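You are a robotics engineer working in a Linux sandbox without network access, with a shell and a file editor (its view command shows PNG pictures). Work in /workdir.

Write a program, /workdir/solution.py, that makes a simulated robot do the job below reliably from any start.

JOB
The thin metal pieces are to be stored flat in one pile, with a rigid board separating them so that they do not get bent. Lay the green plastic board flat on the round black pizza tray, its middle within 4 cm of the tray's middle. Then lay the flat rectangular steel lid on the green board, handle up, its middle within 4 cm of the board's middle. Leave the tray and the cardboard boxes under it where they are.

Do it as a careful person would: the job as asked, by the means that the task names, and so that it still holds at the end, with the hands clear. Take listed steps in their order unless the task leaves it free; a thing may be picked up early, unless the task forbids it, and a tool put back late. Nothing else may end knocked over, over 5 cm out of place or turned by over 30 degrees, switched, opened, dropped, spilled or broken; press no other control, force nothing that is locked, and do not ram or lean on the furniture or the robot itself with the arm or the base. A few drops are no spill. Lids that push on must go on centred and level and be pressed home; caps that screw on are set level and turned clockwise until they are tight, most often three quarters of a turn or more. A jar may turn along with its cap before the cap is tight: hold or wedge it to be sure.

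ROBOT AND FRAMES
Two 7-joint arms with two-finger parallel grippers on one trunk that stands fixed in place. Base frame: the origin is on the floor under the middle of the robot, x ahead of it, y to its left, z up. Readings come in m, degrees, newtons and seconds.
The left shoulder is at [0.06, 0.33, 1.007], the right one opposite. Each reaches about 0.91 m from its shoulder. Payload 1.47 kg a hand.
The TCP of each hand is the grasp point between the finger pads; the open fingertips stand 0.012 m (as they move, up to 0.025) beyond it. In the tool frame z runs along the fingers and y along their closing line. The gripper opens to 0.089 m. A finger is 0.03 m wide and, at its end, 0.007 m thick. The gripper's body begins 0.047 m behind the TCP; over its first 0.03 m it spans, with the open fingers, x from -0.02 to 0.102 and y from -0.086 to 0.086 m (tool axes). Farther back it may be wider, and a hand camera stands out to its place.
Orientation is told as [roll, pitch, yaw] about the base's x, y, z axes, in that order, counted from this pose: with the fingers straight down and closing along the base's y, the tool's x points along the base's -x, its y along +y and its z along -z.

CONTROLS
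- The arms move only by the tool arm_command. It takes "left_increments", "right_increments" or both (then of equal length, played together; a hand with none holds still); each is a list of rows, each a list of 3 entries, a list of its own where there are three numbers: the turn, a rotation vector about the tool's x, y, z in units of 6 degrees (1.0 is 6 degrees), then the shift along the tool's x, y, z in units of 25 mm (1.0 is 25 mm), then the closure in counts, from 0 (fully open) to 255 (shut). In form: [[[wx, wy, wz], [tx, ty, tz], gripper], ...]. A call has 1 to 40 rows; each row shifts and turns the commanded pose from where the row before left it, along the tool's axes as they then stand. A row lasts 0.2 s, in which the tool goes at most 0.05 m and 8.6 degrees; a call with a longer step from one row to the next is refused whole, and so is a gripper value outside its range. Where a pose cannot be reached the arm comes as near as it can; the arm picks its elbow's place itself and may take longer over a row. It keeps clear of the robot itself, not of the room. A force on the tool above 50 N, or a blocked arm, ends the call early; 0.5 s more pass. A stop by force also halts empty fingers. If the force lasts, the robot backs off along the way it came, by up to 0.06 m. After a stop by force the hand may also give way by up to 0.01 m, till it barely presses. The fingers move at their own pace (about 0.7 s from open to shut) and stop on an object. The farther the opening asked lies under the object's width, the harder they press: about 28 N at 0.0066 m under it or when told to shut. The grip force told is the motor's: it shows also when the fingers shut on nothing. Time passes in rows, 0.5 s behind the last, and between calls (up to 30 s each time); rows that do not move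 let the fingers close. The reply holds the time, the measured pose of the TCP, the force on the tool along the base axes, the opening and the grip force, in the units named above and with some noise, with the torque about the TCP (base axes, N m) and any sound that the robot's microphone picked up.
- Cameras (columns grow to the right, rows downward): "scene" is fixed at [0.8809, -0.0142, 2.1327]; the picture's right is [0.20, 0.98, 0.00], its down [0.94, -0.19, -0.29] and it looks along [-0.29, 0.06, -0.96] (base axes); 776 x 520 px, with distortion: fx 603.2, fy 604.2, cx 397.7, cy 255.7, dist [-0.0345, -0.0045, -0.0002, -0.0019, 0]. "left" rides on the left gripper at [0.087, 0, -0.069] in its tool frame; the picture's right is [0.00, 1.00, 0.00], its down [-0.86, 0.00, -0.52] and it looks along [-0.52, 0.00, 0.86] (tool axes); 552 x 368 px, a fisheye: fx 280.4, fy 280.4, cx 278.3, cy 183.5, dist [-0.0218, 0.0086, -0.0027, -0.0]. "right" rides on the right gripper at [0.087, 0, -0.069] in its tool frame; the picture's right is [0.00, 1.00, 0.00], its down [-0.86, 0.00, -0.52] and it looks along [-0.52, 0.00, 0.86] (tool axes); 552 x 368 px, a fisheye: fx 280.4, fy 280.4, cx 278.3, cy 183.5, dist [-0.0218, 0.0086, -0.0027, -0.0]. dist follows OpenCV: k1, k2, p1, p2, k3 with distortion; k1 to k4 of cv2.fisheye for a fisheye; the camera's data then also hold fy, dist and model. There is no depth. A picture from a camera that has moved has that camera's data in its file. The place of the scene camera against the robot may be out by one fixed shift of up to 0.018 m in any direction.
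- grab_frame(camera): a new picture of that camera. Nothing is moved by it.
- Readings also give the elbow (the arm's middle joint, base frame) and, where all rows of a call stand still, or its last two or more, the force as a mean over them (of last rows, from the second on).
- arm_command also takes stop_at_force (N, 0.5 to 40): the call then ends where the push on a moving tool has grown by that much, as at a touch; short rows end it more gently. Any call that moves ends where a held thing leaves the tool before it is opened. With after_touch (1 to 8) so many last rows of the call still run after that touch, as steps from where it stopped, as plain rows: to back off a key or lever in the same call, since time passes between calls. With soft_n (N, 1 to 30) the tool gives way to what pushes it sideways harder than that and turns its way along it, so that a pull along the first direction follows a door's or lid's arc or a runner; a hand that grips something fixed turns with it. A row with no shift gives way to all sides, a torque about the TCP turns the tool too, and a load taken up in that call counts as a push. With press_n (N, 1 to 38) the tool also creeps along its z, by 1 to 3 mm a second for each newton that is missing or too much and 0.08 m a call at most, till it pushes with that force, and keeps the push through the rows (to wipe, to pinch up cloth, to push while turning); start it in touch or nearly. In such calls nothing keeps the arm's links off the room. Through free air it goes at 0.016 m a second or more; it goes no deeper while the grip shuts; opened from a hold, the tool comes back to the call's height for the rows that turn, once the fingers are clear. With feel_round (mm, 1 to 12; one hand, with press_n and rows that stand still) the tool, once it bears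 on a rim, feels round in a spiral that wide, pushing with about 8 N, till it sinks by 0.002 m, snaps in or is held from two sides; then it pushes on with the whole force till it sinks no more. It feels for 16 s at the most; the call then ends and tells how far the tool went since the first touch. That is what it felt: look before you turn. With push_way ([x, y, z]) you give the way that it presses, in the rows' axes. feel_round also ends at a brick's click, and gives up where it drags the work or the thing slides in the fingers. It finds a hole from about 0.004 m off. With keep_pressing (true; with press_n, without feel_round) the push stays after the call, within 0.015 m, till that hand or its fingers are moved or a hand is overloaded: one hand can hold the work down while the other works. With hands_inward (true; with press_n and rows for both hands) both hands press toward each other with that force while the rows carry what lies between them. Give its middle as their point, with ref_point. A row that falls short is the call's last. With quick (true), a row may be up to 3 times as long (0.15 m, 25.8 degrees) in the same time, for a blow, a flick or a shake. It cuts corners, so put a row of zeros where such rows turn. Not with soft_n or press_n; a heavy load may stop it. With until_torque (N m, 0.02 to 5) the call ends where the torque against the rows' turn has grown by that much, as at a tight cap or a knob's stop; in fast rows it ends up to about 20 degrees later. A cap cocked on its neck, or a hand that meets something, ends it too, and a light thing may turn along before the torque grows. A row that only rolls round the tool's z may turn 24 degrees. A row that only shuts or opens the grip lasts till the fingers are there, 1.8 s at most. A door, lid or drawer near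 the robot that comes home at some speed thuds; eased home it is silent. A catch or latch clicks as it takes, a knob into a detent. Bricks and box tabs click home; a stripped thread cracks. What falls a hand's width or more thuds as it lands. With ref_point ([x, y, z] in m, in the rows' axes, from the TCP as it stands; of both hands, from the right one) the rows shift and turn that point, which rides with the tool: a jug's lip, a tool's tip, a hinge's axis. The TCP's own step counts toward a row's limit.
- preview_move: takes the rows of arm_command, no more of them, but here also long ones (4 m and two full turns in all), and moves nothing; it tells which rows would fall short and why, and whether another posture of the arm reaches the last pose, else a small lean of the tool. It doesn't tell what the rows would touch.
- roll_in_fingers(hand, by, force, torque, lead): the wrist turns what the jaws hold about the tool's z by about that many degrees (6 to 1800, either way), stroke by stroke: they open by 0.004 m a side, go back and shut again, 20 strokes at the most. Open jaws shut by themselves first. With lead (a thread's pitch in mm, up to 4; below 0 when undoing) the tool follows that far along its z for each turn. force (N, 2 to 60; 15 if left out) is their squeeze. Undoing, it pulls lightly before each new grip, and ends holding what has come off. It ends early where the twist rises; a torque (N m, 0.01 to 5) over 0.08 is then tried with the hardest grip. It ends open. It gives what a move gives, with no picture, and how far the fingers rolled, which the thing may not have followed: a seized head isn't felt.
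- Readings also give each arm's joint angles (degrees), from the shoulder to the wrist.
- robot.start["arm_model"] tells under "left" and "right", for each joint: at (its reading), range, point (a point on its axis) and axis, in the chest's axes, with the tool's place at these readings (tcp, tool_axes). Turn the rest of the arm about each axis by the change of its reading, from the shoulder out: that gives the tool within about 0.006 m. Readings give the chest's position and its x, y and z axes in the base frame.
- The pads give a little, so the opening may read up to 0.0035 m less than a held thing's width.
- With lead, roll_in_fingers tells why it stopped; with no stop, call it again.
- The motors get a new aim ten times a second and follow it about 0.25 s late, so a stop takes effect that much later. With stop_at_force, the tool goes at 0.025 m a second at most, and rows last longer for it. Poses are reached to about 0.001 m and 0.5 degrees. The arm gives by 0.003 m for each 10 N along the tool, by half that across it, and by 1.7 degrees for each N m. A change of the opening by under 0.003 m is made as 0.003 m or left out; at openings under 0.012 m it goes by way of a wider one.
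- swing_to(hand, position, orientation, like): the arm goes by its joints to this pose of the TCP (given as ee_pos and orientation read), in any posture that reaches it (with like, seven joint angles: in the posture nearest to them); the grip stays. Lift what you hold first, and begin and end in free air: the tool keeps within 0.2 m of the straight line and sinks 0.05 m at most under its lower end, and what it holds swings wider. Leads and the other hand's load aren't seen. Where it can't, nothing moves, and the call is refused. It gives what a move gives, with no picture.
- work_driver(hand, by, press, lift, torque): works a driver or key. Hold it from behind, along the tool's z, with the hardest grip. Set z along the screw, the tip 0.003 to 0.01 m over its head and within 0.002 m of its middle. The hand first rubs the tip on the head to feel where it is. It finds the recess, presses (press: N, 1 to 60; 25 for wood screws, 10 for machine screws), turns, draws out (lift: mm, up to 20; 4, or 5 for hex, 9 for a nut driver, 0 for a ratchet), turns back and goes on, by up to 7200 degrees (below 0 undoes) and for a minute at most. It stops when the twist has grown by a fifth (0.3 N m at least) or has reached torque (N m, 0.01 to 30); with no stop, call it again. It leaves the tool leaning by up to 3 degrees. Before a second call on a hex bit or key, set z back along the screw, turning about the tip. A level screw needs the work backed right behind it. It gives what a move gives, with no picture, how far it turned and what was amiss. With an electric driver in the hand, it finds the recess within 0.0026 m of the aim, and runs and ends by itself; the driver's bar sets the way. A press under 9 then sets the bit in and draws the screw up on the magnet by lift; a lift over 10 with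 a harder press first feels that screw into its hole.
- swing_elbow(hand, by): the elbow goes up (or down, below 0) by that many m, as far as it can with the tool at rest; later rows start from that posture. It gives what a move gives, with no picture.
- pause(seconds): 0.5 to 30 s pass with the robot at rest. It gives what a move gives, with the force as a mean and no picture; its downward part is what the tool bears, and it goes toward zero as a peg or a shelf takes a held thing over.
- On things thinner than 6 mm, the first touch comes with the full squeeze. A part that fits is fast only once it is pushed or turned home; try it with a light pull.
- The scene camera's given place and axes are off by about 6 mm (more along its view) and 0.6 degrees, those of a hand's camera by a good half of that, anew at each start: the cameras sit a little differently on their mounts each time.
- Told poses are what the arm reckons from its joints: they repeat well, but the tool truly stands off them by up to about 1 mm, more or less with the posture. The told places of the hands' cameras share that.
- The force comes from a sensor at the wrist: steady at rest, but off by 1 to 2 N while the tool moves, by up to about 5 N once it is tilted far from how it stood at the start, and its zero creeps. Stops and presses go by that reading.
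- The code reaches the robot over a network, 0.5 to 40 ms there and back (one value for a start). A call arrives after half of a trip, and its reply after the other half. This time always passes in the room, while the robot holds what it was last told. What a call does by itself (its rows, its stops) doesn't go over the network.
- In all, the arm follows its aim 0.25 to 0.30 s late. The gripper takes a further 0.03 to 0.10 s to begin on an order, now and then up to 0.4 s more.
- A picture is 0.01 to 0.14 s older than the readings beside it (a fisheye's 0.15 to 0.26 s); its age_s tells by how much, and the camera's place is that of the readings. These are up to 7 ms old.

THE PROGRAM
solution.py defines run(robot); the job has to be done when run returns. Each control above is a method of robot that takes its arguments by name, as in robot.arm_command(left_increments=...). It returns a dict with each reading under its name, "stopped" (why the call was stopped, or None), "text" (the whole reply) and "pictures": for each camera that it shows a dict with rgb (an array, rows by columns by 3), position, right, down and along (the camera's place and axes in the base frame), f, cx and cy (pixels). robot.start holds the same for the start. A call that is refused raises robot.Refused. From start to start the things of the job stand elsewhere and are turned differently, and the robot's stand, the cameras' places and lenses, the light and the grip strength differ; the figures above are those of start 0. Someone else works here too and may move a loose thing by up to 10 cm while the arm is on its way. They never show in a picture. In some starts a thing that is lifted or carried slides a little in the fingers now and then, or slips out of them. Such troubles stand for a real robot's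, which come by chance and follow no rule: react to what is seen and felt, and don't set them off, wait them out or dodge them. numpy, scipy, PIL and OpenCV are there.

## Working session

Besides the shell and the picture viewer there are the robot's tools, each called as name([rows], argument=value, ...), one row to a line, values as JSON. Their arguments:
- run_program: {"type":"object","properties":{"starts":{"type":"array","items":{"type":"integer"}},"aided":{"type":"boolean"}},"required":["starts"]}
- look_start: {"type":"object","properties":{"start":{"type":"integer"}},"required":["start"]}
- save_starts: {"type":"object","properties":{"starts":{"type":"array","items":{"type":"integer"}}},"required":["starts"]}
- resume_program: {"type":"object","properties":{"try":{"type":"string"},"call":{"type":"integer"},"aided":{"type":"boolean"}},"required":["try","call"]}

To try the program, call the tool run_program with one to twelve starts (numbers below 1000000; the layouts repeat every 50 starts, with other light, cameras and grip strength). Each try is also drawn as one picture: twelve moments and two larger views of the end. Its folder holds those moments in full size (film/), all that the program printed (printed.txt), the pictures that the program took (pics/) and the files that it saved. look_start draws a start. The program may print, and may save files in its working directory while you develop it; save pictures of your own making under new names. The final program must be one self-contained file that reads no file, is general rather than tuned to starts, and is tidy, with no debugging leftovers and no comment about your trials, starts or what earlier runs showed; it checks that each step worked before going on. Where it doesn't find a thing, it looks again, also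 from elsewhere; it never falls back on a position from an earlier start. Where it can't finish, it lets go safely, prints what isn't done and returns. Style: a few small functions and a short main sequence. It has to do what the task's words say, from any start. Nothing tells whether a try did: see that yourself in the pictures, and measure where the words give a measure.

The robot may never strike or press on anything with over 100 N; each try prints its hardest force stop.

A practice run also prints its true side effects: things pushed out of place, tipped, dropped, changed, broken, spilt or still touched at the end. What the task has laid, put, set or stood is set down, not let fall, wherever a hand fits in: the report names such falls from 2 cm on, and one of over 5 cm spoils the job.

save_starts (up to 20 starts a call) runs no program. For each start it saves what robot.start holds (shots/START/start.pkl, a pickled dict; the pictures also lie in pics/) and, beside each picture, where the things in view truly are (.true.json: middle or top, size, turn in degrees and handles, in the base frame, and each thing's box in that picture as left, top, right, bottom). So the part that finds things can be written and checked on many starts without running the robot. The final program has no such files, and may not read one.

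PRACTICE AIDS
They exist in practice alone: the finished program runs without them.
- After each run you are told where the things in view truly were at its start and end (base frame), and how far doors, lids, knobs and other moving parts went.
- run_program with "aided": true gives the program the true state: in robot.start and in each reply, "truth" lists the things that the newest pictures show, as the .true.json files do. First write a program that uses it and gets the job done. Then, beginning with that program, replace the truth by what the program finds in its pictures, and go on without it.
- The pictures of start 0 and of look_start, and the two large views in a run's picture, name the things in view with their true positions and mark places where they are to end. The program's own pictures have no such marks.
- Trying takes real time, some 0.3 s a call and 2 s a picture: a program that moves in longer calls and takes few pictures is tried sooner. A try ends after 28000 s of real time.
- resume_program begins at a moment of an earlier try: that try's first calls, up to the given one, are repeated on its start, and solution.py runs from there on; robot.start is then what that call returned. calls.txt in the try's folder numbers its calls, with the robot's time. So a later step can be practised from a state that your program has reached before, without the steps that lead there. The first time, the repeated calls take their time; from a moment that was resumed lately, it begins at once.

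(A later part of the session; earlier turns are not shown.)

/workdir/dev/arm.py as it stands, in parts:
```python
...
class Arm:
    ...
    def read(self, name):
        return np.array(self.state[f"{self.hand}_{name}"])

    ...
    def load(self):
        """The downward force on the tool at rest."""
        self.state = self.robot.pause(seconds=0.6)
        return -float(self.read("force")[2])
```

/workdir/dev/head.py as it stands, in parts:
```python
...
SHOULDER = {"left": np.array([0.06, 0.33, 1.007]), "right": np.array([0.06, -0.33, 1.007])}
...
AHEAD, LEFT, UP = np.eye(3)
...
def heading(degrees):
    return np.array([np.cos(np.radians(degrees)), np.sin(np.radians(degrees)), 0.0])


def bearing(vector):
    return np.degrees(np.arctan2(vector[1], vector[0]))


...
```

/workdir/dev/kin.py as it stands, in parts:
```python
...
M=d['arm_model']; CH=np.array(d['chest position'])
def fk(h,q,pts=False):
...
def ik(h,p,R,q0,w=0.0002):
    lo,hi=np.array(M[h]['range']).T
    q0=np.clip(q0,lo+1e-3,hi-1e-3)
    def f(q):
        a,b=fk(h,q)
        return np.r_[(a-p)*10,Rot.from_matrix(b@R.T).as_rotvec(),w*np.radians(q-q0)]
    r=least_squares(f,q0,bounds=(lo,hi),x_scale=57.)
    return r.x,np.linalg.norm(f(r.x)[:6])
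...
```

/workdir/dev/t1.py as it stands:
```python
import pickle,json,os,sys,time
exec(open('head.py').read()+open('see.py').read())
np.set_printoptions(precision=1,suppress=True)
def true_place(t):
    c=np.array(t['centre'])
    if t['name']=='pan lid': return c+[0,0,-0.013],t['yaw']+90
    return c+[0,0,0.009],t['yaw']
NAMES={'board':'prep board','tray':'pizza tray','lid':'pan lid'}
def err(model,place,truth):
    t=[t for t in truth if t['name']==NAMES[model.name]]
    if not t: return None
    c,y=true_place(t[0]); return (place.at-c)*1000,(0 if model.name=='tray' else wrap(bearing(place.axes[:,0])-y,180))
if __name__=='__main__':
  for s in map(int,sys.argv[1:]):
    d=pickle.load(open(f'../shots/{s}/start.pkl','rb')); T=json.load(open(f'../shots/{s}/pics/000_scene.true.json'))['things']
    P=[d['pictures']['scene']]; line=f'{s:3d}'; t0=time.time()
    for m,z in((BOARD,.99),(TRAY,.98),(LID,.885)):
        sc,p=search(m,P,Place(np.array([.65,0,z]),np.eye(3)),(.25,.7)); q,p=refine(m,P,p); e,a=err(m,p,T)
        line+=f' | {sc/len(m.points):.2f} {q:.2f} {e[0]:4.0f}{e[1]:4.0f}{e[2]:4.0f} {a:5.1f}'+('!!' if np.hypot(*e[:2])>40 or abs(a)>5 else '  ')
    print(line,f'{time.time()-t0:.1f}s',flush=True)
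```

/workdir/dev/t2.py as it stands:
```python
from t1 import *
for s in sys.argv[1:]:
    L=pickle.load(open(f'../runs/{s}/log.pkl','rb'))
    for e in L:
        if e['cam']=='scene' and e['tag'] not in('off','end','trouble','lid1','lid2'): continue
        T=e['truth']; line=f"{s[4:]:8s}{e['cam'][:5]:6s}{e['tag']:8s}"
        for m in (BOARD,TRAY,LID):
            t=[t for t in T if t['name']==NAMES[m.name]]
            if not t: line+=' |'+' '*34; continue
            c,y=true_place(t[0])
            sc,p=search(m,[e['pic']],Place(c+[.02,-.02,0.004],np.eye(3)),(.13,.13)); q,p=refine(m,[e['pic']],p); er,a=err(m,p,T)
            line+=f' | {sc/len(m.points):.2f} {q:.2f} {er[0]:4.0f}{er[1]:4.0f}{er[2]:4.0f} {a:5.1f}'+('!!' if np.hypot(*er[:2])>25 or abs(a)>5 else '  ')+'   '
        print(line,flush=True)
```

View /workdir/runs/007_start14/film.png

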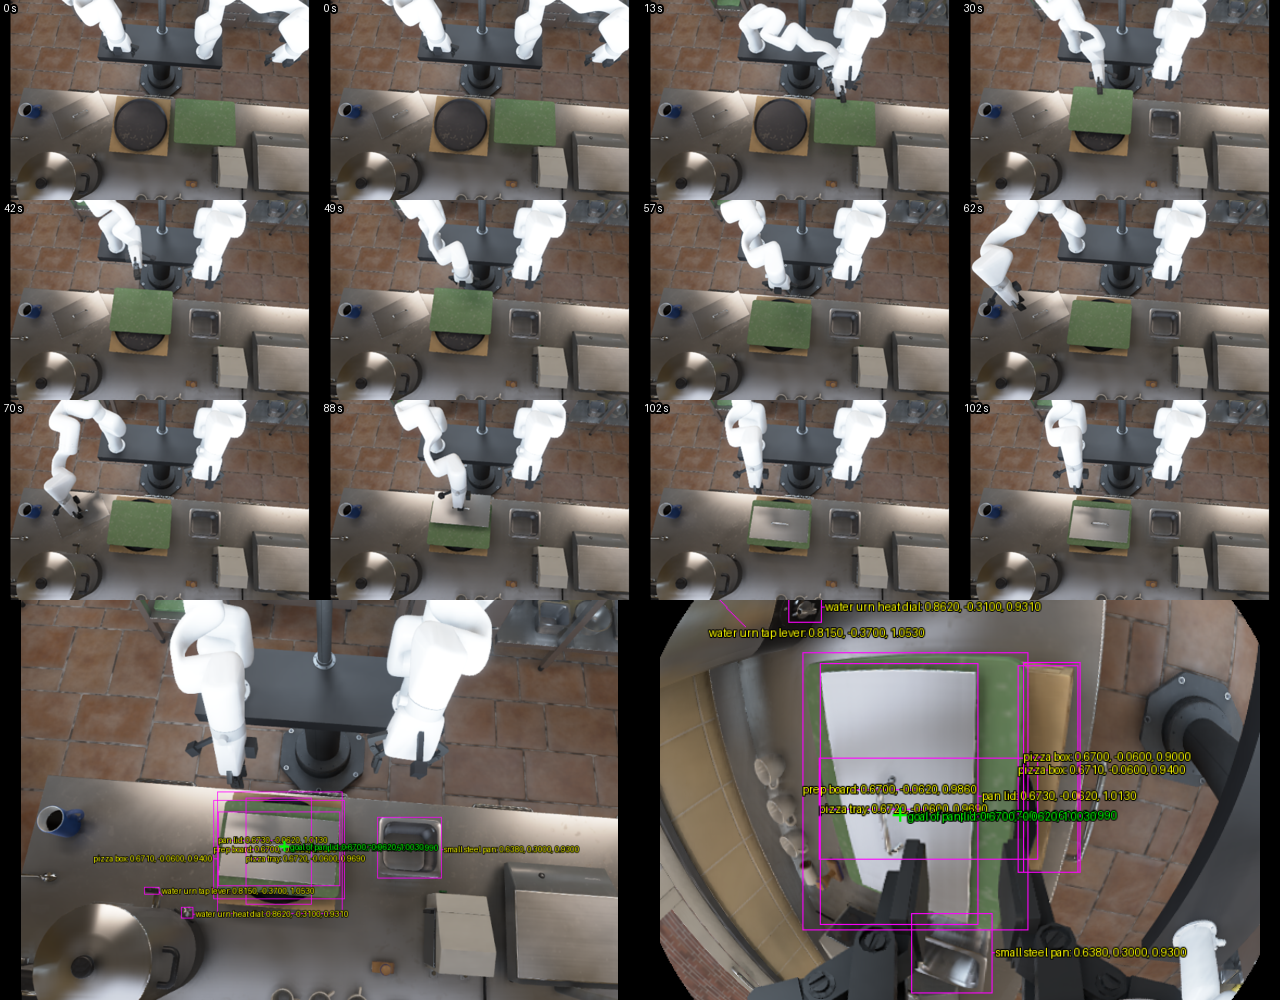

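```bash
cd /workdir/dev; python - <<'E'
from kin import *
np.set_printoptions(precision=3,suppress=True,linewidth=150)
print(M['right']['range']); print(fk('right',[0]*7,True))
import json
for s in range(30):
    T={t['name']:t for t in json.load(open(f'../shots/{s}/pics/000_scene.true.json'))['things']}
    l=T['pan lid']; print(s,T['pizza tray']['centre'][:2],l['centre'][:2],round((l['yaw']+90+90)%180-90),end=' | ' if s%3<2 else '\n')
E
python t2.py 007_start3 007_start6 007_start25 | grep -E "view|pre |pushed|lid1|lid2|end"; cat ../runs/007_start14/printed.txt | cut -c1-200 | tail -75
```

```text
[[-175.0, 175.0], [-116.0, 118.0], [-175.0, 175.0], [-3.0, 181.0], [-175.0, 175.0], [-95.0, 178.0], [-175.0, 175.0]]
(array([-0.041, -0.33 ,  1.889]), array([[-1., -0.,  0.],
       [ 0., -1.,  0.],
       [ 0.,  0.,  1.]]), array([[ 0.06 , -0.33 ,  1.007],
       [ 0.06 , -0.33 ,  1.007],
       [ 0.06 , -0.33 ,  1.3  ],
       [ 0.112, -0.33 ,  1.3  ],
       [ 0.035, -0.33 ,  1.643],
       [ 0.035, -0.33 ,  1.643],
       [-0.041, -0.33 ,  1.74 ]]))
0 [0.72, -0.01] [0.658, -0.373] -65 | 1 [0.72, -0.01] [0.727, -0.386] -81 | 2 [0.72, -0.06] [0.638, -0.4] -89
3 [0.72, -0.11] [0.658, -0.378] -1 | 4 [0.62, -0.06] [0.613, -0.417] -79 | 5 [0.67, -0.01] [0.572, -0.378] 81
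6 [0.67, -0.11] [0.585, -0.486] -75 | 7 [0.67, -0.06] [0.669, -0.422] 84 | 8 [0.67, -0.01] [0.573, -0.375] -74
9 [0.67, -0.01] [0.61, -0.4] -76 | 10 [0.62, -0.01] [0.558, -0.303] 0 | 11 [0.67, -0.01] [0.616, -0.383] 82
12 [0.67, -0.06] [0.556, -0.419] 85 | 13 [0.67, -0.01] [0.597, -0.372] 67 | 14 [0.67, -0.06] [0.623, -0.446] -57
15 [0.67, -0.11] [0.584, -0.479] -69 | 16 [0.67, -0.11] [0.596, -0.478] 67 | 17 [0.72, -0.01] [0.659, -0.388] 21
18 [0.67, -0.06] [0.596, -0.453] -5 | 19 [0.72, -0.06] [0.66, -0.456] 17 | 20 [0.67, -0.06] [0.616, -0.423] -9
21 [0.67, -0.06] [0.603, -0.456] 57 | 22 [0.72, -0.06] [0.639, -0.427] -87 | 23 [0.62, -0.06] [0.579, -0.441] 89
24 [0.67, -0.06] [0.611, -0.417] -39 | 25 [0.62, -0.01] [0.557, -0.386] -29 | 26 [0.67, -0.06] [0.68, -0.408] -82
27 [0.67, -0.11] [0.586, -0.498] 84 | 28 [0.72, -0.11] [0.664, -0.528] -4 | 29 [0.67, -0.01] [0.603, -0.35] 1
start3  left  view     | 0.51 0.83    0  -0  -5  -0.4      | 0.61 0.77   -0   0  -6   0.0      | 0.34 0.42  -12 -58  -3  -3.5!!   
start3  left  pre      | 0.52 0.83    0  -0  -3  -0.4      | 0.62 0.78   -0   0  -5   0.0      | 0.33 0.42  -18 -64  -9  -1.9!!   
start3  left  pushed   | 0.56 0.93    1  -2  -5  -0.1      | 0.34 0.31    0  21   4   0.0      | 0.39 0.49   88   6   1  -0.8!!   
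start6  left  view     | 0.55 0.83    1   3  -0  -0.6      | 0.56 0.72    1   3  -1   0.0      | 0.46 0.69    6 -31 -13  -1.5!!   
start6  left  pre      | 0.55 0.83    1   4  -1  -0.6      | 0.54 0.72    1   4  -2   0.0      | 0.45 0.69    6 -28 -12  -1.5!!   
start6  left  pushed   | 0.63 0.90    0   2  -1   0.7      | 0.29 0.28    0  24   6   0.0      | 0.37 0.58  -13-104 -16 -17.7!!   
start6  right lid1     | 0.20 0.32   -5  13 -13   1.1      | 0.20 0.16   -8-129   3   0.0!!    | 0.39 0.63   -2   3  -8   0.3     
start6  scene lid1     | 0.75 0.98   -7  15   4   1.0      | 0.20 0.24   -5  15  31   0.0      | 0.50 0.73   -5  15  11   1.2     
start6  right lid1     | 0.18 0.25  132  -9   0   0.8!!    | 0.24 0.23   -7-129   2   0.0!!    | 0.38 0.66   -2   3  -8   0.2     
start6  scene lid2     | 0.75 0.97   -7  15   4   1.0      | 0.20 0.24   -5  15  29   0.0      | 0.60 0.80   -3  11 -21   1.5     
start6  right lid2     | 0.04 0.04   89-102   6  84.2!!    | 0.06 0.07   70-168   4   0.0!!    | 0.42 0.63   -2   2  -8  -0.1     
start25 left  view     | 0.52 0.84    1  -6  -6  -0.8      | 0.54 0.72   -2  -5  -4   0.0      | 0.51 0.69   -3 -19  -9  -1.5     
start25 left  pre      | 0.51 0.83    0  -6  -6  -0.7      | 0.56 0.73   -2  -6  -4   0.0      | 0.49 0.65   -3 -18  -8  -1.6     
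start25 left  pushed   | 0.64 0.99   -2  -8  -3  -0.0      | 0.32 0.29   -2  15   5   0.0      | 0.38 0.54   -1 -15  -8  -4.0     
start25 right lid1     | 0.36 0.61   -2   8  -3  -0.0      | 0.20 0.23   -2-131  -2   0.0!!    | 0.46 0.70   -2   9  -9  -0.6     
start25 scene lid1     | 0.69 0.99    1  -9   4  -0.4      | 0.21 0.23    3 -10  11   0.0      | 0.70 0.85   -1  -9  -5  -1.1     
start25 right lid1     | 0.36 0.60   -3   6  -1  -0.3      | 0.17 0.15   -3-132   2   0.0!!    | 0.45 0.72   -3  10 -10  -0.8     
start25 scene lid2     | 0.69 0.99    1  -9   4  -0.4      | 0.21 0.23    3 -10  10   0.0      | 0.75 0.87   -2  -8   4  -1.3     
start25 right lid2     | 0.23 0.47   -4   3  -1  -0.7      | 0.10 0.12  -11-149  -3   0.0!!    | 0.43 0.65   -4  10  -9   0.3     
start25 scene end      | 0.73 0.99    1  -9   0  -0.4      | 0.19 0.23    3  -9  11   0.0      | 0.90 0.97    1  -7 -10  -0.4     
start25 right end      | 0.37 0.58    5   7  -8   0.4      | 0.13 0.09  -12 -58   7   0.0!!    | 0.60 0.79    4   6  -6   0.2     
start25 left  end      | 0.57 0.81   -3  -8  -2  -0.1      | 0.32 0.29   -2  15   5   0.0      | 0.63 0.85   -2 -10  -8  -0.1     
   swing 7.5 r [0.4671, 0.2673, 1.0999] F [2.2, -1.6, -1.4] M [0.05, -0.32, 0.35] gap 0.0887 q [64, 28, 8, 92, -108, 66, 32]  
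      see left hover board [0.631, 0.297, 0.989] 91.0 tilt 0;  tray [0.67, -0.06, 0.969] 90.0 tilt 0; n lid [0.623, -0.446, 0.898] 33.0 tilt 0;
   arm_c 9.2 r [0.4678, 0.2658, 0.9876] F [2.3, -1.5, -1.5] M [0.05, -0.33, 0.34] gap 0.0887 q [64, 38, 8, 94, -114, 72, 44]  
      see left pre board [0.631, 0.297, 0.989] 91.0 tilt 0;  tray [0.67, -0.06, 0.969] 90.0 tilt 0; n lid [0.623, -0.446, 0.898] 33.0 tilt 0;
   arm_c 10.0 r [0.4664, 0.2671, 0.9897] F [2.2, -1.3, -1.4] M [0.05, -0.31, 0.29] gap 0.0887 q [64, 38, 8, 94, -114, 72, 44]  
   preview every row is in reach
   arm_c 12.9 r [0.5225, 0.2763, 0.988] F [2.3, -1.2, -1.3] M [0.04, -0.29, 0.3] gap 0.0887 q [61, 43, 7, 85, -116, 66, 42]  
   pause 14.0 r [0.522, 0.2764, 0.9883] F [2.4, -1.3, -1.2] M [0.04, -0.29, 0.31] gap 0.0887 q [61, 43, 7, 85, -116, 66, 42]  
      see left in board [0.631, 0.297, 0.989] 91.0 tilt 0;  tray [0.67, -0.06, 0.969] 90.0 tilt 0; n lid [0.623, -0.446, 0.898] 33.0 tilt 0;
   arm_c 15.5 r [0.522, 0.2767, 0.9889] F [2.0, -3.2, -0.7] M [-0.05, -0.19, 0.38] gap 0.018 q [61, 43, 7, 85, -116, 66, 41]  
   arm_c 18.1 r [0.5211, 0.2772, 1.0091] F [2.4, -1.1, -10.3] M [-0.13, 0.65, 0.29] gap 0.018 q [60, 41, 7, 85, -115, 65, 39]  
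   pause 19.2 r [0.5211, 0.2771, 1.0088] F [2.3, -1.3, -10.2] M [-0.13, 0.65, 0.31] gap 0.018 q [60, 41, 7, 85, -115, 65, 39]  
      see left lifted board [0.629, 0.298, 1.006] 91.0 tilt 1;  tray [0.67, -0.06, 0.969] 90.0 tilt 0; n lid [0.623, -0.446, 0.898] 33.0 tilt 0;
   arm_c 22.1 r [0.4858, 0.158, 1.0078] F [2.7, -1.5, -10.4] M [-0.14, 0.66, 0.32] gap 0.018 q [59, 20, 6, 117, -119, 67, 52]  
   pause 23.2 r [0.4854, 0.1581, 1.0079] F [2.3, -1.4, -10.4] M [-0.13, 0.63, 0.32] gap 0.018 q [60, 20, 6, 117, -119, 68, 53]  
      see left carry board [0.594, 0.178, 1.008] 91.0 tilt 1;  tray [0.67, -0.06, 0.969] 90.0 tilt 0; n lid [0.623, -0.446, 0.898] 33.0 tilt 0;
   arm_c 25.9 r [0.4844, 0.0417, 1.0088] F [1.9, -1.1, -10.5] M [-0.12, 0.6, 0.29] gap 0.018 q [55, 4, 2, 138, -126, 65, 60]  
   pause 27.0 r [0.4846, 0.0418, 1.0088] F [1.8, -1.3, -10.7] M [-0.11, 0.58, 0.28] gap 0.018 q [55, 4, 2, 138, -126, 65, 60]  
      see left carry board [0.593, 0.061, 1.008] 90.0 tilt 1;  tray [0.67, -0.06, 0.969] 90.0 tilt 0; n lid [0.623, -0.446, 0.898] 33.0 tilt 0;
   arm_c 29.8 r [0.4861, -0.0803, 1.0092] F [2.2, -1.4, -10.3] M [-0.13, 0.66, 0.3] gap 0.018 q [47, -12, -4, 155, -141, 60, 67]  
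   pause 31.0 r [0.4864, -0.0803, 1.0083] F [2.6, -1.4, -10.4] M [-0.12, 0.62, 0.32] gap 0.018 q [47, -12, -4, 155, -141, 60, 67]  
      see left carry board [0.595, -0.06, 1.007] 91.0 tilt 1;  tray [0.67, -0.06, 0.969] 90.0 tilt 0; n lid [0.623, -0.446, 0.898] 33.0 tilt 0;
   arm_c 34.6 r [0.4858, -0.0802, 0.9859] F [2.5, -1.6, -4.4] M [0.01, 0.34, 0.31] gap 0.018 q [47, -8, -3, 156, -142, 65, 71] stopped in row 15 (right hand): the force on the tool changed by as much 
   pause 35.7 r [0.4858, -0.0801, 0.986] F [2.1, -1.5, -5.1] M [0.01, -0.01, 0.32] gap 0.018 q [47, -8, -3, 156, -142, 65, 71]  
   arm_c 38.0 r [0.4858, -0.0797, 0.9844] F [2.5, -1.3, -1.4] M [0.05, -0.31, 0.31] gap 0.0296 q [47, -8, -3, 156, -142, 64, 71]  
      see left set board [0.594, -0.06, 0.986] 91.0 tilt 0;  tray [0.67, -0.06, 0.969] 90.0 tilt 0; n lid [0.623, -0.446, 0.898] 33.0 tilt 0;
   arm_c 39.8 r [0.4303, -0.0903, 0.9839] F [2.2, -1.5, -1.5] M [0.05, -0.31, 0.33] gap 0.0296 q [50, -17, 1, 165, -134, 66, 68]  
   arm_c 41.6 r [0.4314, -0.09, 1.1243] F [2.1, -1.6, -1.4] M [0.05, -0.32, 0.34] gap 0.0296 q [46, -38, -1, 157, -124, 44, 42]  
   arm_c 42.8 r [0.4315, -0.09, 1.1244] F [2.3, -1.5, -1.4] M [0.04, -0.31, 0.33] gap 0.0887 q [46, -39, -1, 156, -124, 44, 42]  
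      see left off board [0.594, -0.06, 0.986] 91.0 tilt 0;  tray [0.67, -0.06, 0.969] 90.0 tilt 0; n lid [0.623, -0.446, 0.898] 33.0 tilt 0;
      see scene off board [0.594, -0.06, 0.986] 91.0 tilt 0;  tray [0.67, -0.06, 0.969] 90.0 tilt 0; n lid [0.623, -0.446, 0.898] 33.0 tilt 0;
      see left off board [0.594, -0.06, 0.986] 91.0 tilt 0;  tray [0.67, -0.06, 0.969] 90.0 tilt 0; n lid [0.623, -0.446, 0.898] 33.0 tilt 0;
   swing 47.4 r [0.4289, -0.0605, 1.1247] F [0.0, 0.2, 0.2] M [-0.03, 0.01, 0.0] gap 0.0887 q [41, -3, -5, 94, 0, 89, -144]  
   arm_c 49.2 r [0.4289, -0.0598, 0.9953] F [-0.5, 0.0, 0.6] M [0.0, -0.08, 0.0] gap 0.0887 q [40, -3, -4, 116, 0, 67, -144]  
   arm_c 54.0 r [0.5298, -0.0598, 0.9961] F [-2.9, -0.4, 0.8] M [0.05, -0.01, 0.02] gap 0.0887 q [36, 13, -6, 96, 2, 71, -151]  
   arm_c 54.8 r [0.5101, -0.06, 0.9943] F [-0.4, -0.3, 0.0] M [0.04, -0.05, -0.01] gap 0.0887 q [36, 10, -6, 101, 1, 70, -150]  
   arm_c 56.6 r [0.5098, -0.0599, 1.1247] F [-0.2, -0.3, -0.2] M [0.04, -0.02, -0.01] gap 0.0887 q [35, 11, -5, 77, 1, 92, -150]  
      see left pushed board [0.67, -0.062, 0.986] 90.0 tilt 0;  tray [0.671, -0.06, 0.969] 90.0 tilt 0; n lid [0.623, -0.446, 0.898] 33.0 tilt 0;
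      see scene lid0 board [0.67, -0.062, 0.986] 90.0 tilt 0;  tray [0.671, -0.06, 0.969] 90.0 tilt 0; n lid [0.623, -0.446, 0.898] 33.0 tilt 0;
   swing 61.1 r [0.6229, -0.4458, 1.1508] F [0.6, -0.7, -0.3] M [0.11, 0.05, 0.07] gap 0.0887 q [-24, 9, 7, 82, 16, 75, 37]  
      see right lid1 board [0.67, -0.062, 0.986] 90.0 tilt 0;  tray [0.671, -0.06, 0.969] 90.0 tilt 0; n lid [0.623, -0.446, 0.898] 33.0 tilt 0;
   arm_c 62.4 r [0.6229, -0.4457, 1.1508] F [0.6, -0.7, -0.3] M [0.12, 0.04, 0.07] gap 0.05 q [-24, 9, 7, 82, 16, 75, 37]  
      see scene lid1 board [0.67, -0.062, 0.986] 90.0 tilt 0;  tray [0.671, -0.06, 0.969] 90.0 tilt 0; n lid [0.623, -0.446, 0.898] 33.0 tilt 0;
      see right lid1 board [0.67, -0.062, 0.986] 90.0 tilt 0;  tray [0.671, -0.06, 0.969] 90.0 tilt 0; n lid [0.623, -0.446, 0.898] 33.0 tilt 0;
   arm_c 64.1 r [0.5753, -0.4776, 1.0499] F [0.5, -0.5, 0.0] M [0.08, 0.05, 0.06] gap 0.05 q [-27, 1, 4, 107, 21, 60, 26]  
      see scene lid2 board [0.67, -0.062, 0.986] 90.0 tilt 0;  tray [0.671, -0.06, 0.969] 90.0 tilt 0; n lid [0.623, -0.446, 0.898] 33.0 tilt 0;
      see right lid2 board [0.67, -0.062, 0.986] 90.0 tilt 0;  tray [0.671, -0.06, 0.969] 90.0 tilt 0; n lid [0.623, -0.446, 0.898] 33.0 tilt 0;
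   arm_c 65.6 r [0.6013, -0.4588, 0.9763] F [0.5, -0.8, 0.2] M [0.11, 0.05, 0.07] gap 0.05 q [-24, 7, 6, 112, 22, 49, 26]  
      see right lid3 board [0.67, -0.062, 0.986] 90.0 tilt 0;  tray [0.671, -0.06, 0.969] 90.0 tilt 0; n lid [0.623, -0.446, 0.898] 33.0 tilt 0;
   arm_c 66.7 r [0.6136, -0.452, 0.9396] F [0.3, -0.5, 0.0] M [0.08, 0.01, 0.05] gap 0.05 q [-23, 11, 6, 113, 22, 44, 25]  
   arm_c 70.2 r [0.6215, -0.4474, 0.9172] F [0.5, -0.6, 0.4] M [0.09, 0.06, 0.07] gap 0.05 q [-23, 14, 7, 113, 23, 41, 24] stopped in row 15 (right hand): the force on the tool changed by as much as w
   arm_c 71.2 r [0.6211, -0.4472, 0.9186] F [0.7, -1.0, -0.3] M [0.14, 0.05, 0.08] gap 0.05 q [-23, 13, 7, 114, 24, 40, 24]  
   pause 72.3 r [0.6212, -0.4473, 0.9187] F [0.4, -1.0, -0.3] M [0.15, 0.02, 0.08] gap 0.05 q [-23, 13, 7, 114, 24, 40, 24]  
      see right lid4 board [0.67, -0.062, 0.986] 90.0 tilt 0;  tray [0.671, -0.06, 0.969] 90.0 tilt 0; n lid [0.623, -0.446, 0.898] 33.0 tilt 1;
   arm_c 73.5 r [0.6211, -0.4472, 0.9184] F [0.4, -0.8, -0.2] M [0.11, 0.04, 0.08] gap 0.0075 q [-23, 13, 7, 114, 23, 40, 24]  
   arm_c 74.9 r [0.6207, -0.4478, 0.9334] F [0.6, -0.6, -2.5] M [0.08, 0.06, 0.06] gap 0.0075 q [-23, 12, 6, 112, 22, 43, 26]  
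   pause 76.1 r [0.6208, -0.4474, 0.9335] F [0.6, -0.7, -2.3] M [0.1, 0.05, 0.06] gap 0.0075 q [-23, 12, 6, 112, 22, 43, 26]  
   preview every row is in reach
   arm_c 77.3 r [0.5896, -0.4464, 0.9334] F [0.7, -0.3, -2.4] M [0.04, 0.08, 0.05] gap 0.0075 q [-24, 7, 6, 119, 25, 42, 23]  
   arm_c 80.1 r [0.5898, -0.4458, 1.0615] F [0.6, -0.7, -2.1] M [0.08, 0.06, 0.06] gap 0.0075 q [-24, 1, 5, 106, 20, 60, 31]  
   pause 81.3 r [0.5898, -0.4456, 1.0611] F [0.7, -0.6, -2.2] M [0.08, 0.06, 0.07] gap 0.0075 q [-24, 1, 5, 106, 20, 60, 30]  
      see right lid5 board [0.67, -0.062, 0.986] 90.0 tilt 0;  tray [0.671, -0.06, 0.969] 90.0 tilt 0; n lid [0.593, -0.444, 1.04] 33.0 tilt 0;
   arm_c 88.3 r [0.5889, -0.0615, 1.0601] F [0.9, -0.5, -2.2] M [0.09, 0.1, 0.05] gap 0.0075 q [1, 9, 32, 99, -20, 56, 130]  
   arm_c 90.3 r [0.6709, -0.0622, 1.061] F [0.8, 0.0, -2.4] M [0.01, 0.09, 0.01] gap 0.0075 q [3, 25, 32, 79, -27, 62, 129]  
   pause 91.5 r [0.6707, -0.0619, 1.0617] F [0.8, -0.6, -2.4] M [0.09, 0.07, 0.04] gap 0.0075 q [3, 25, 32, 79, -27, 62, 129]  
      see left lid6 board [0.67, -0.062, 0.986] 90.0 tilt 0;  tray [0.671, -0.06, 0.969] 90.0 tilt 0; n lid [0.674, -0.061, 1.041] 0.0 tilt 1;
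      see right lid6 board [0.67, -0.062, 0.986] 90.0 tilt 0;  tray [0.671, -0.06, 0.969] 90.0 tilt 0; n lid [0.674, -0.061, 1.041] 0.0 tilt 1;
   arm_c 95.6 r [0.6692, -0.0622, 1.0337] F [0.6, -0.5, -1.6] M [0.06, 0.09, 0.03] gap 0.0075 q [3, 26, 31, 82, -28, 59, 130] stopped in row 17 (right hand): the force on the tool changed by as much a
   pause 96.7 r [0.6694, -0.0622, 1.0338] F [0.9, -0.3, -2.3] M [0.04, 0.09, 0.03] gap 0.0075 q [3, 25, 31, 82, -28, 58, 130]  
   arm_c 97.7 r [0.6694, -0.0622, 1.0338] F [0.7, -0.5, -0.2] M [0.09, 0.05, 0.04] gap 0.0299 q [3, 25, 31, 82, -28, 58, 130]  
   arm_c 99.7 r [0.6471, -0.0621, 1.0895] F [1.0, -0.7, 0.0] M [0.12, 0.11, 0.05] gap 0.0299 q [3, 21, 32, 80, -24, 65, 128]  
   arm_c 101.9 r [0.5271, -0.1633, 1.1683] F [1.1, -0.6, -0.2] M [0.09, 0.11, 0.04] gap 0.0299 q [-7, -13, 26, 103, -2, 68, 110]  
      see scene end board [0.67, -0.062, 0.986] 90.0 tilt 0;  tray [0.672, -0.06, 0.969] 90.0 tilt 0; n lid [0.673, -0.062, 1.013] -1.0 tilt 1;
      see right end board [0.67, -0.062, 0.986] 90.0 tilt 0;  tray [0.672, -0.06, 0.969] 90.0 tilt 0; n lid [0.673, -0.062, 1.013] -1.0 tilt 1;
      see left end board [0.67, -0.062, 0.986] 90.0 tilt 0;  tray [0.672, -0.06, 0.969] 90.0 tilt 0; n lid [0.673, -0.062, 1.013] -1.0 tilt 1;
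```

```bash
cd /workdir/dev; cat > k4.py <<'E'
from kin import *
exec(open('head.py').read())
def leaning(way,lean,side):
    n=heading(way); a=np.radians(lean)
    z=-n*np.sin(a)-UP*np.cos(a); x=side*np.cross(UP,n)
    return np.c_[x,np.cross(z,x),z]
def follow(q,path):
    worst=0; Q=[]
    p,R=fk('right',q)
    for g,G in path:
        t=Rot.from_matrix(R.T@G).as_rotvec()
        for f in (.34,.67,1):
            q,e=ik('right',p+(g-p)*f,R@Rot.from_rotvec(t*f).as_matrix(),q); worst=max(worst,e); Q.append(q)
        p,R=g,G
    return worst,np.array(Q)
from multiprocessing import Pool
def one(a):
    tray,dx,dy,way=a
    g=np.array([tray[0]+dx,tray[1]+dy,.912]); R=leaning(way,22,1); R2=leaning(180,22,1)
    ready=np.array([min(g[0]-.05,tray[0]-.17),g[1],1.15])
    q,e=ik('right',ready,R,np.array([bearing(g-SHOULDER['right']),0,0,90,0,85,np.clip(bearing(g-SHOULDER['right'])+270-way,-170,170)]))
    lane=min(g[0],tray[0]-.08)
    w,Q=follow(q,[(g-.15*R[:,2],R),(g,R),(np.array([lane,g[1],.93]),R),(np.array([lane,g[1],1.06]),R),(np.array([lane,tray[1],1.06]),R2),(np.r_[tray,1.06],R2),(np.r_[tray,1.03],R2)])
    return f"{'ok ' if max(e,w)<.01 else 'BAD'}{Q[:,3].min():3.0f}/{abs(Q[:,6]).max():3.0f}"
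ways=(105,120,135,150,180,210,240,270,285,300,315)
print(' '*28,*[f'{w:10d}' for w in ways])
with Pool(8) as P:
  for tray in ((.72,-.01),(.72,-.11),(.62,-.01)):
    for dx,dy in ((-.06,-.27),(.02,-.38),(-.06,-.38),(-.06,-.5),(-.16,-.38)):
        print(f'{str(tray):14s}{dx:7.2f}{dy:7.2f}',*P.map(one,[(tray,dx,dy,w) for w in ways]),flush=True)
E
nproc; time python k4.py
```

```text
2
                                    105        120        135        150        180        210        240        270        285        300        315
(0.72, -0.01)   -0.06  -0.27 ok  47/171 ok  47/175 ok  47/163 ok  47/145 ok  47/129 ok  47/127 ok  47/125 ok  47/125 ok  45/125 BAD 23/130 BAD 23/128
(0.72, -0.01)    0.02  -0.38 ok  47/175 ok  46/166 ok  47/150 ok  47/131 ok  47/130 ok  47/128 ok  47/127 BAD 23/133 BAD 23/132 BAD 23/130 BAD 23/129
(0.72, -0.01)   -0.06  -0.38 ok  47/175 ok  46/167 ok  46/151 ok  47/132 ok  47/130 ok  47/128 ok  47/127 ok  47/127 BAD 23/132 BAD 23/130 BAD 23/129
(0.72, -0.01)   -0.06  -0.50 ok  46/170 ok  46/154 ok  46/135 ok  47/132 ok  47/130 ok  47/129 ok  47/129 BAD 23/133 BAD 23/132 BAD 23/130 BAD 23/129
(0.72, -0.01)   -0.16  -0.38 ok  46/175 ok  46/170 ok  46/152 ok  47/136 ok  47/136 ok  47/136 ok  47/136 ok  47/136 ok  47/136 ok  47/136 ok  47/136
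(0.72, -0.11)   -0.06  -0.27 ok  70/175 ok  69/168 ok  70/152 ok  70/132 ok  70/120 ok  70/119 ok  70/118 ok  55/118 BAD 23/122 BAD 23/121 BAD 23/120
(0.72, -0.11)    0.02  -0.38 ok  54/171 ok  70/155 ok  70/137 ok  70/121 ok  70/120 ok  70/120 BAD 23/125 BAD 23/123 BAD 23/122 BAD 23/121 BAD 23/120
(0.72, -0.11)   -0.06  -0.38 ok  69/172 ok  69/156 ok  69/138 ok  70/121 ok  70/120 ok  70/120 ok  70/120 BAD 23/123 BAD 23/122 BAD 23/121 BAD 23/120
(0.72, -0.11)   -0.06  -0.50 ok  69/159 ok  69/141 ok  69/122 ok  69/122 ok  70/121 ok  70/121 ok  23/125 BAD 23/123 BAD 23/122 BAD 23/121 BAD 23/120
(0.72, -0.11)   -0.16  -0.38 ok  70/173 ok  70/157 ok  70/137 ok  69/122 ok  69/123 ok  69/123 ok  69/123 ok  69/124 ok  58/124 ok  39/124 BAD 23/125
(0.62, -0.01)   -0.06  -0.27 ok  84/175 ok  84/175 ok  84/167 ok  84/149 ok  84/137 ok  84/137 ok  84/137 ok  84/136 ok  84/136 ok  75/136 ok  63/136
(0.62, -0.01)    0.02  -0.38 ok  84/175 ok  84/169 ok  84/152 ok  84/137 ok  84/137 ok  84/137 ok  84/137 ok  62/137 ok  36/137 BAD 23/140 BAD 23/139
(0.62, -0.01)   -0.06  -0.38 ok  84/175 ok  84/170 ok  84/152 ok  84/137 ok  84/137 ok  84/137 ok  84/137 ok  84/137 ok  77/137 ok  64/137 ok  51/137
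(0.62, -0.01)   -0.06  -0.50 ok  84/171 ok  84/155 ok  84/138 ok  84/138 ok  84/138 ok  84/138 ok  84/138 ok  69/138 ok  52/138 ok  23/140 BAD 23/139
(0.62, -0.01)   -0.16  -0.38 ok  83/175 ok  84/167 ok  84/147 ok  84/138 ok  83/139 ok  83/142 ok  83/114 ok  83/110 ok  83/111 ok  83/107 ok  82/105
real	2m18.601s
user	4m29.910s
sys	0m0.263s
```

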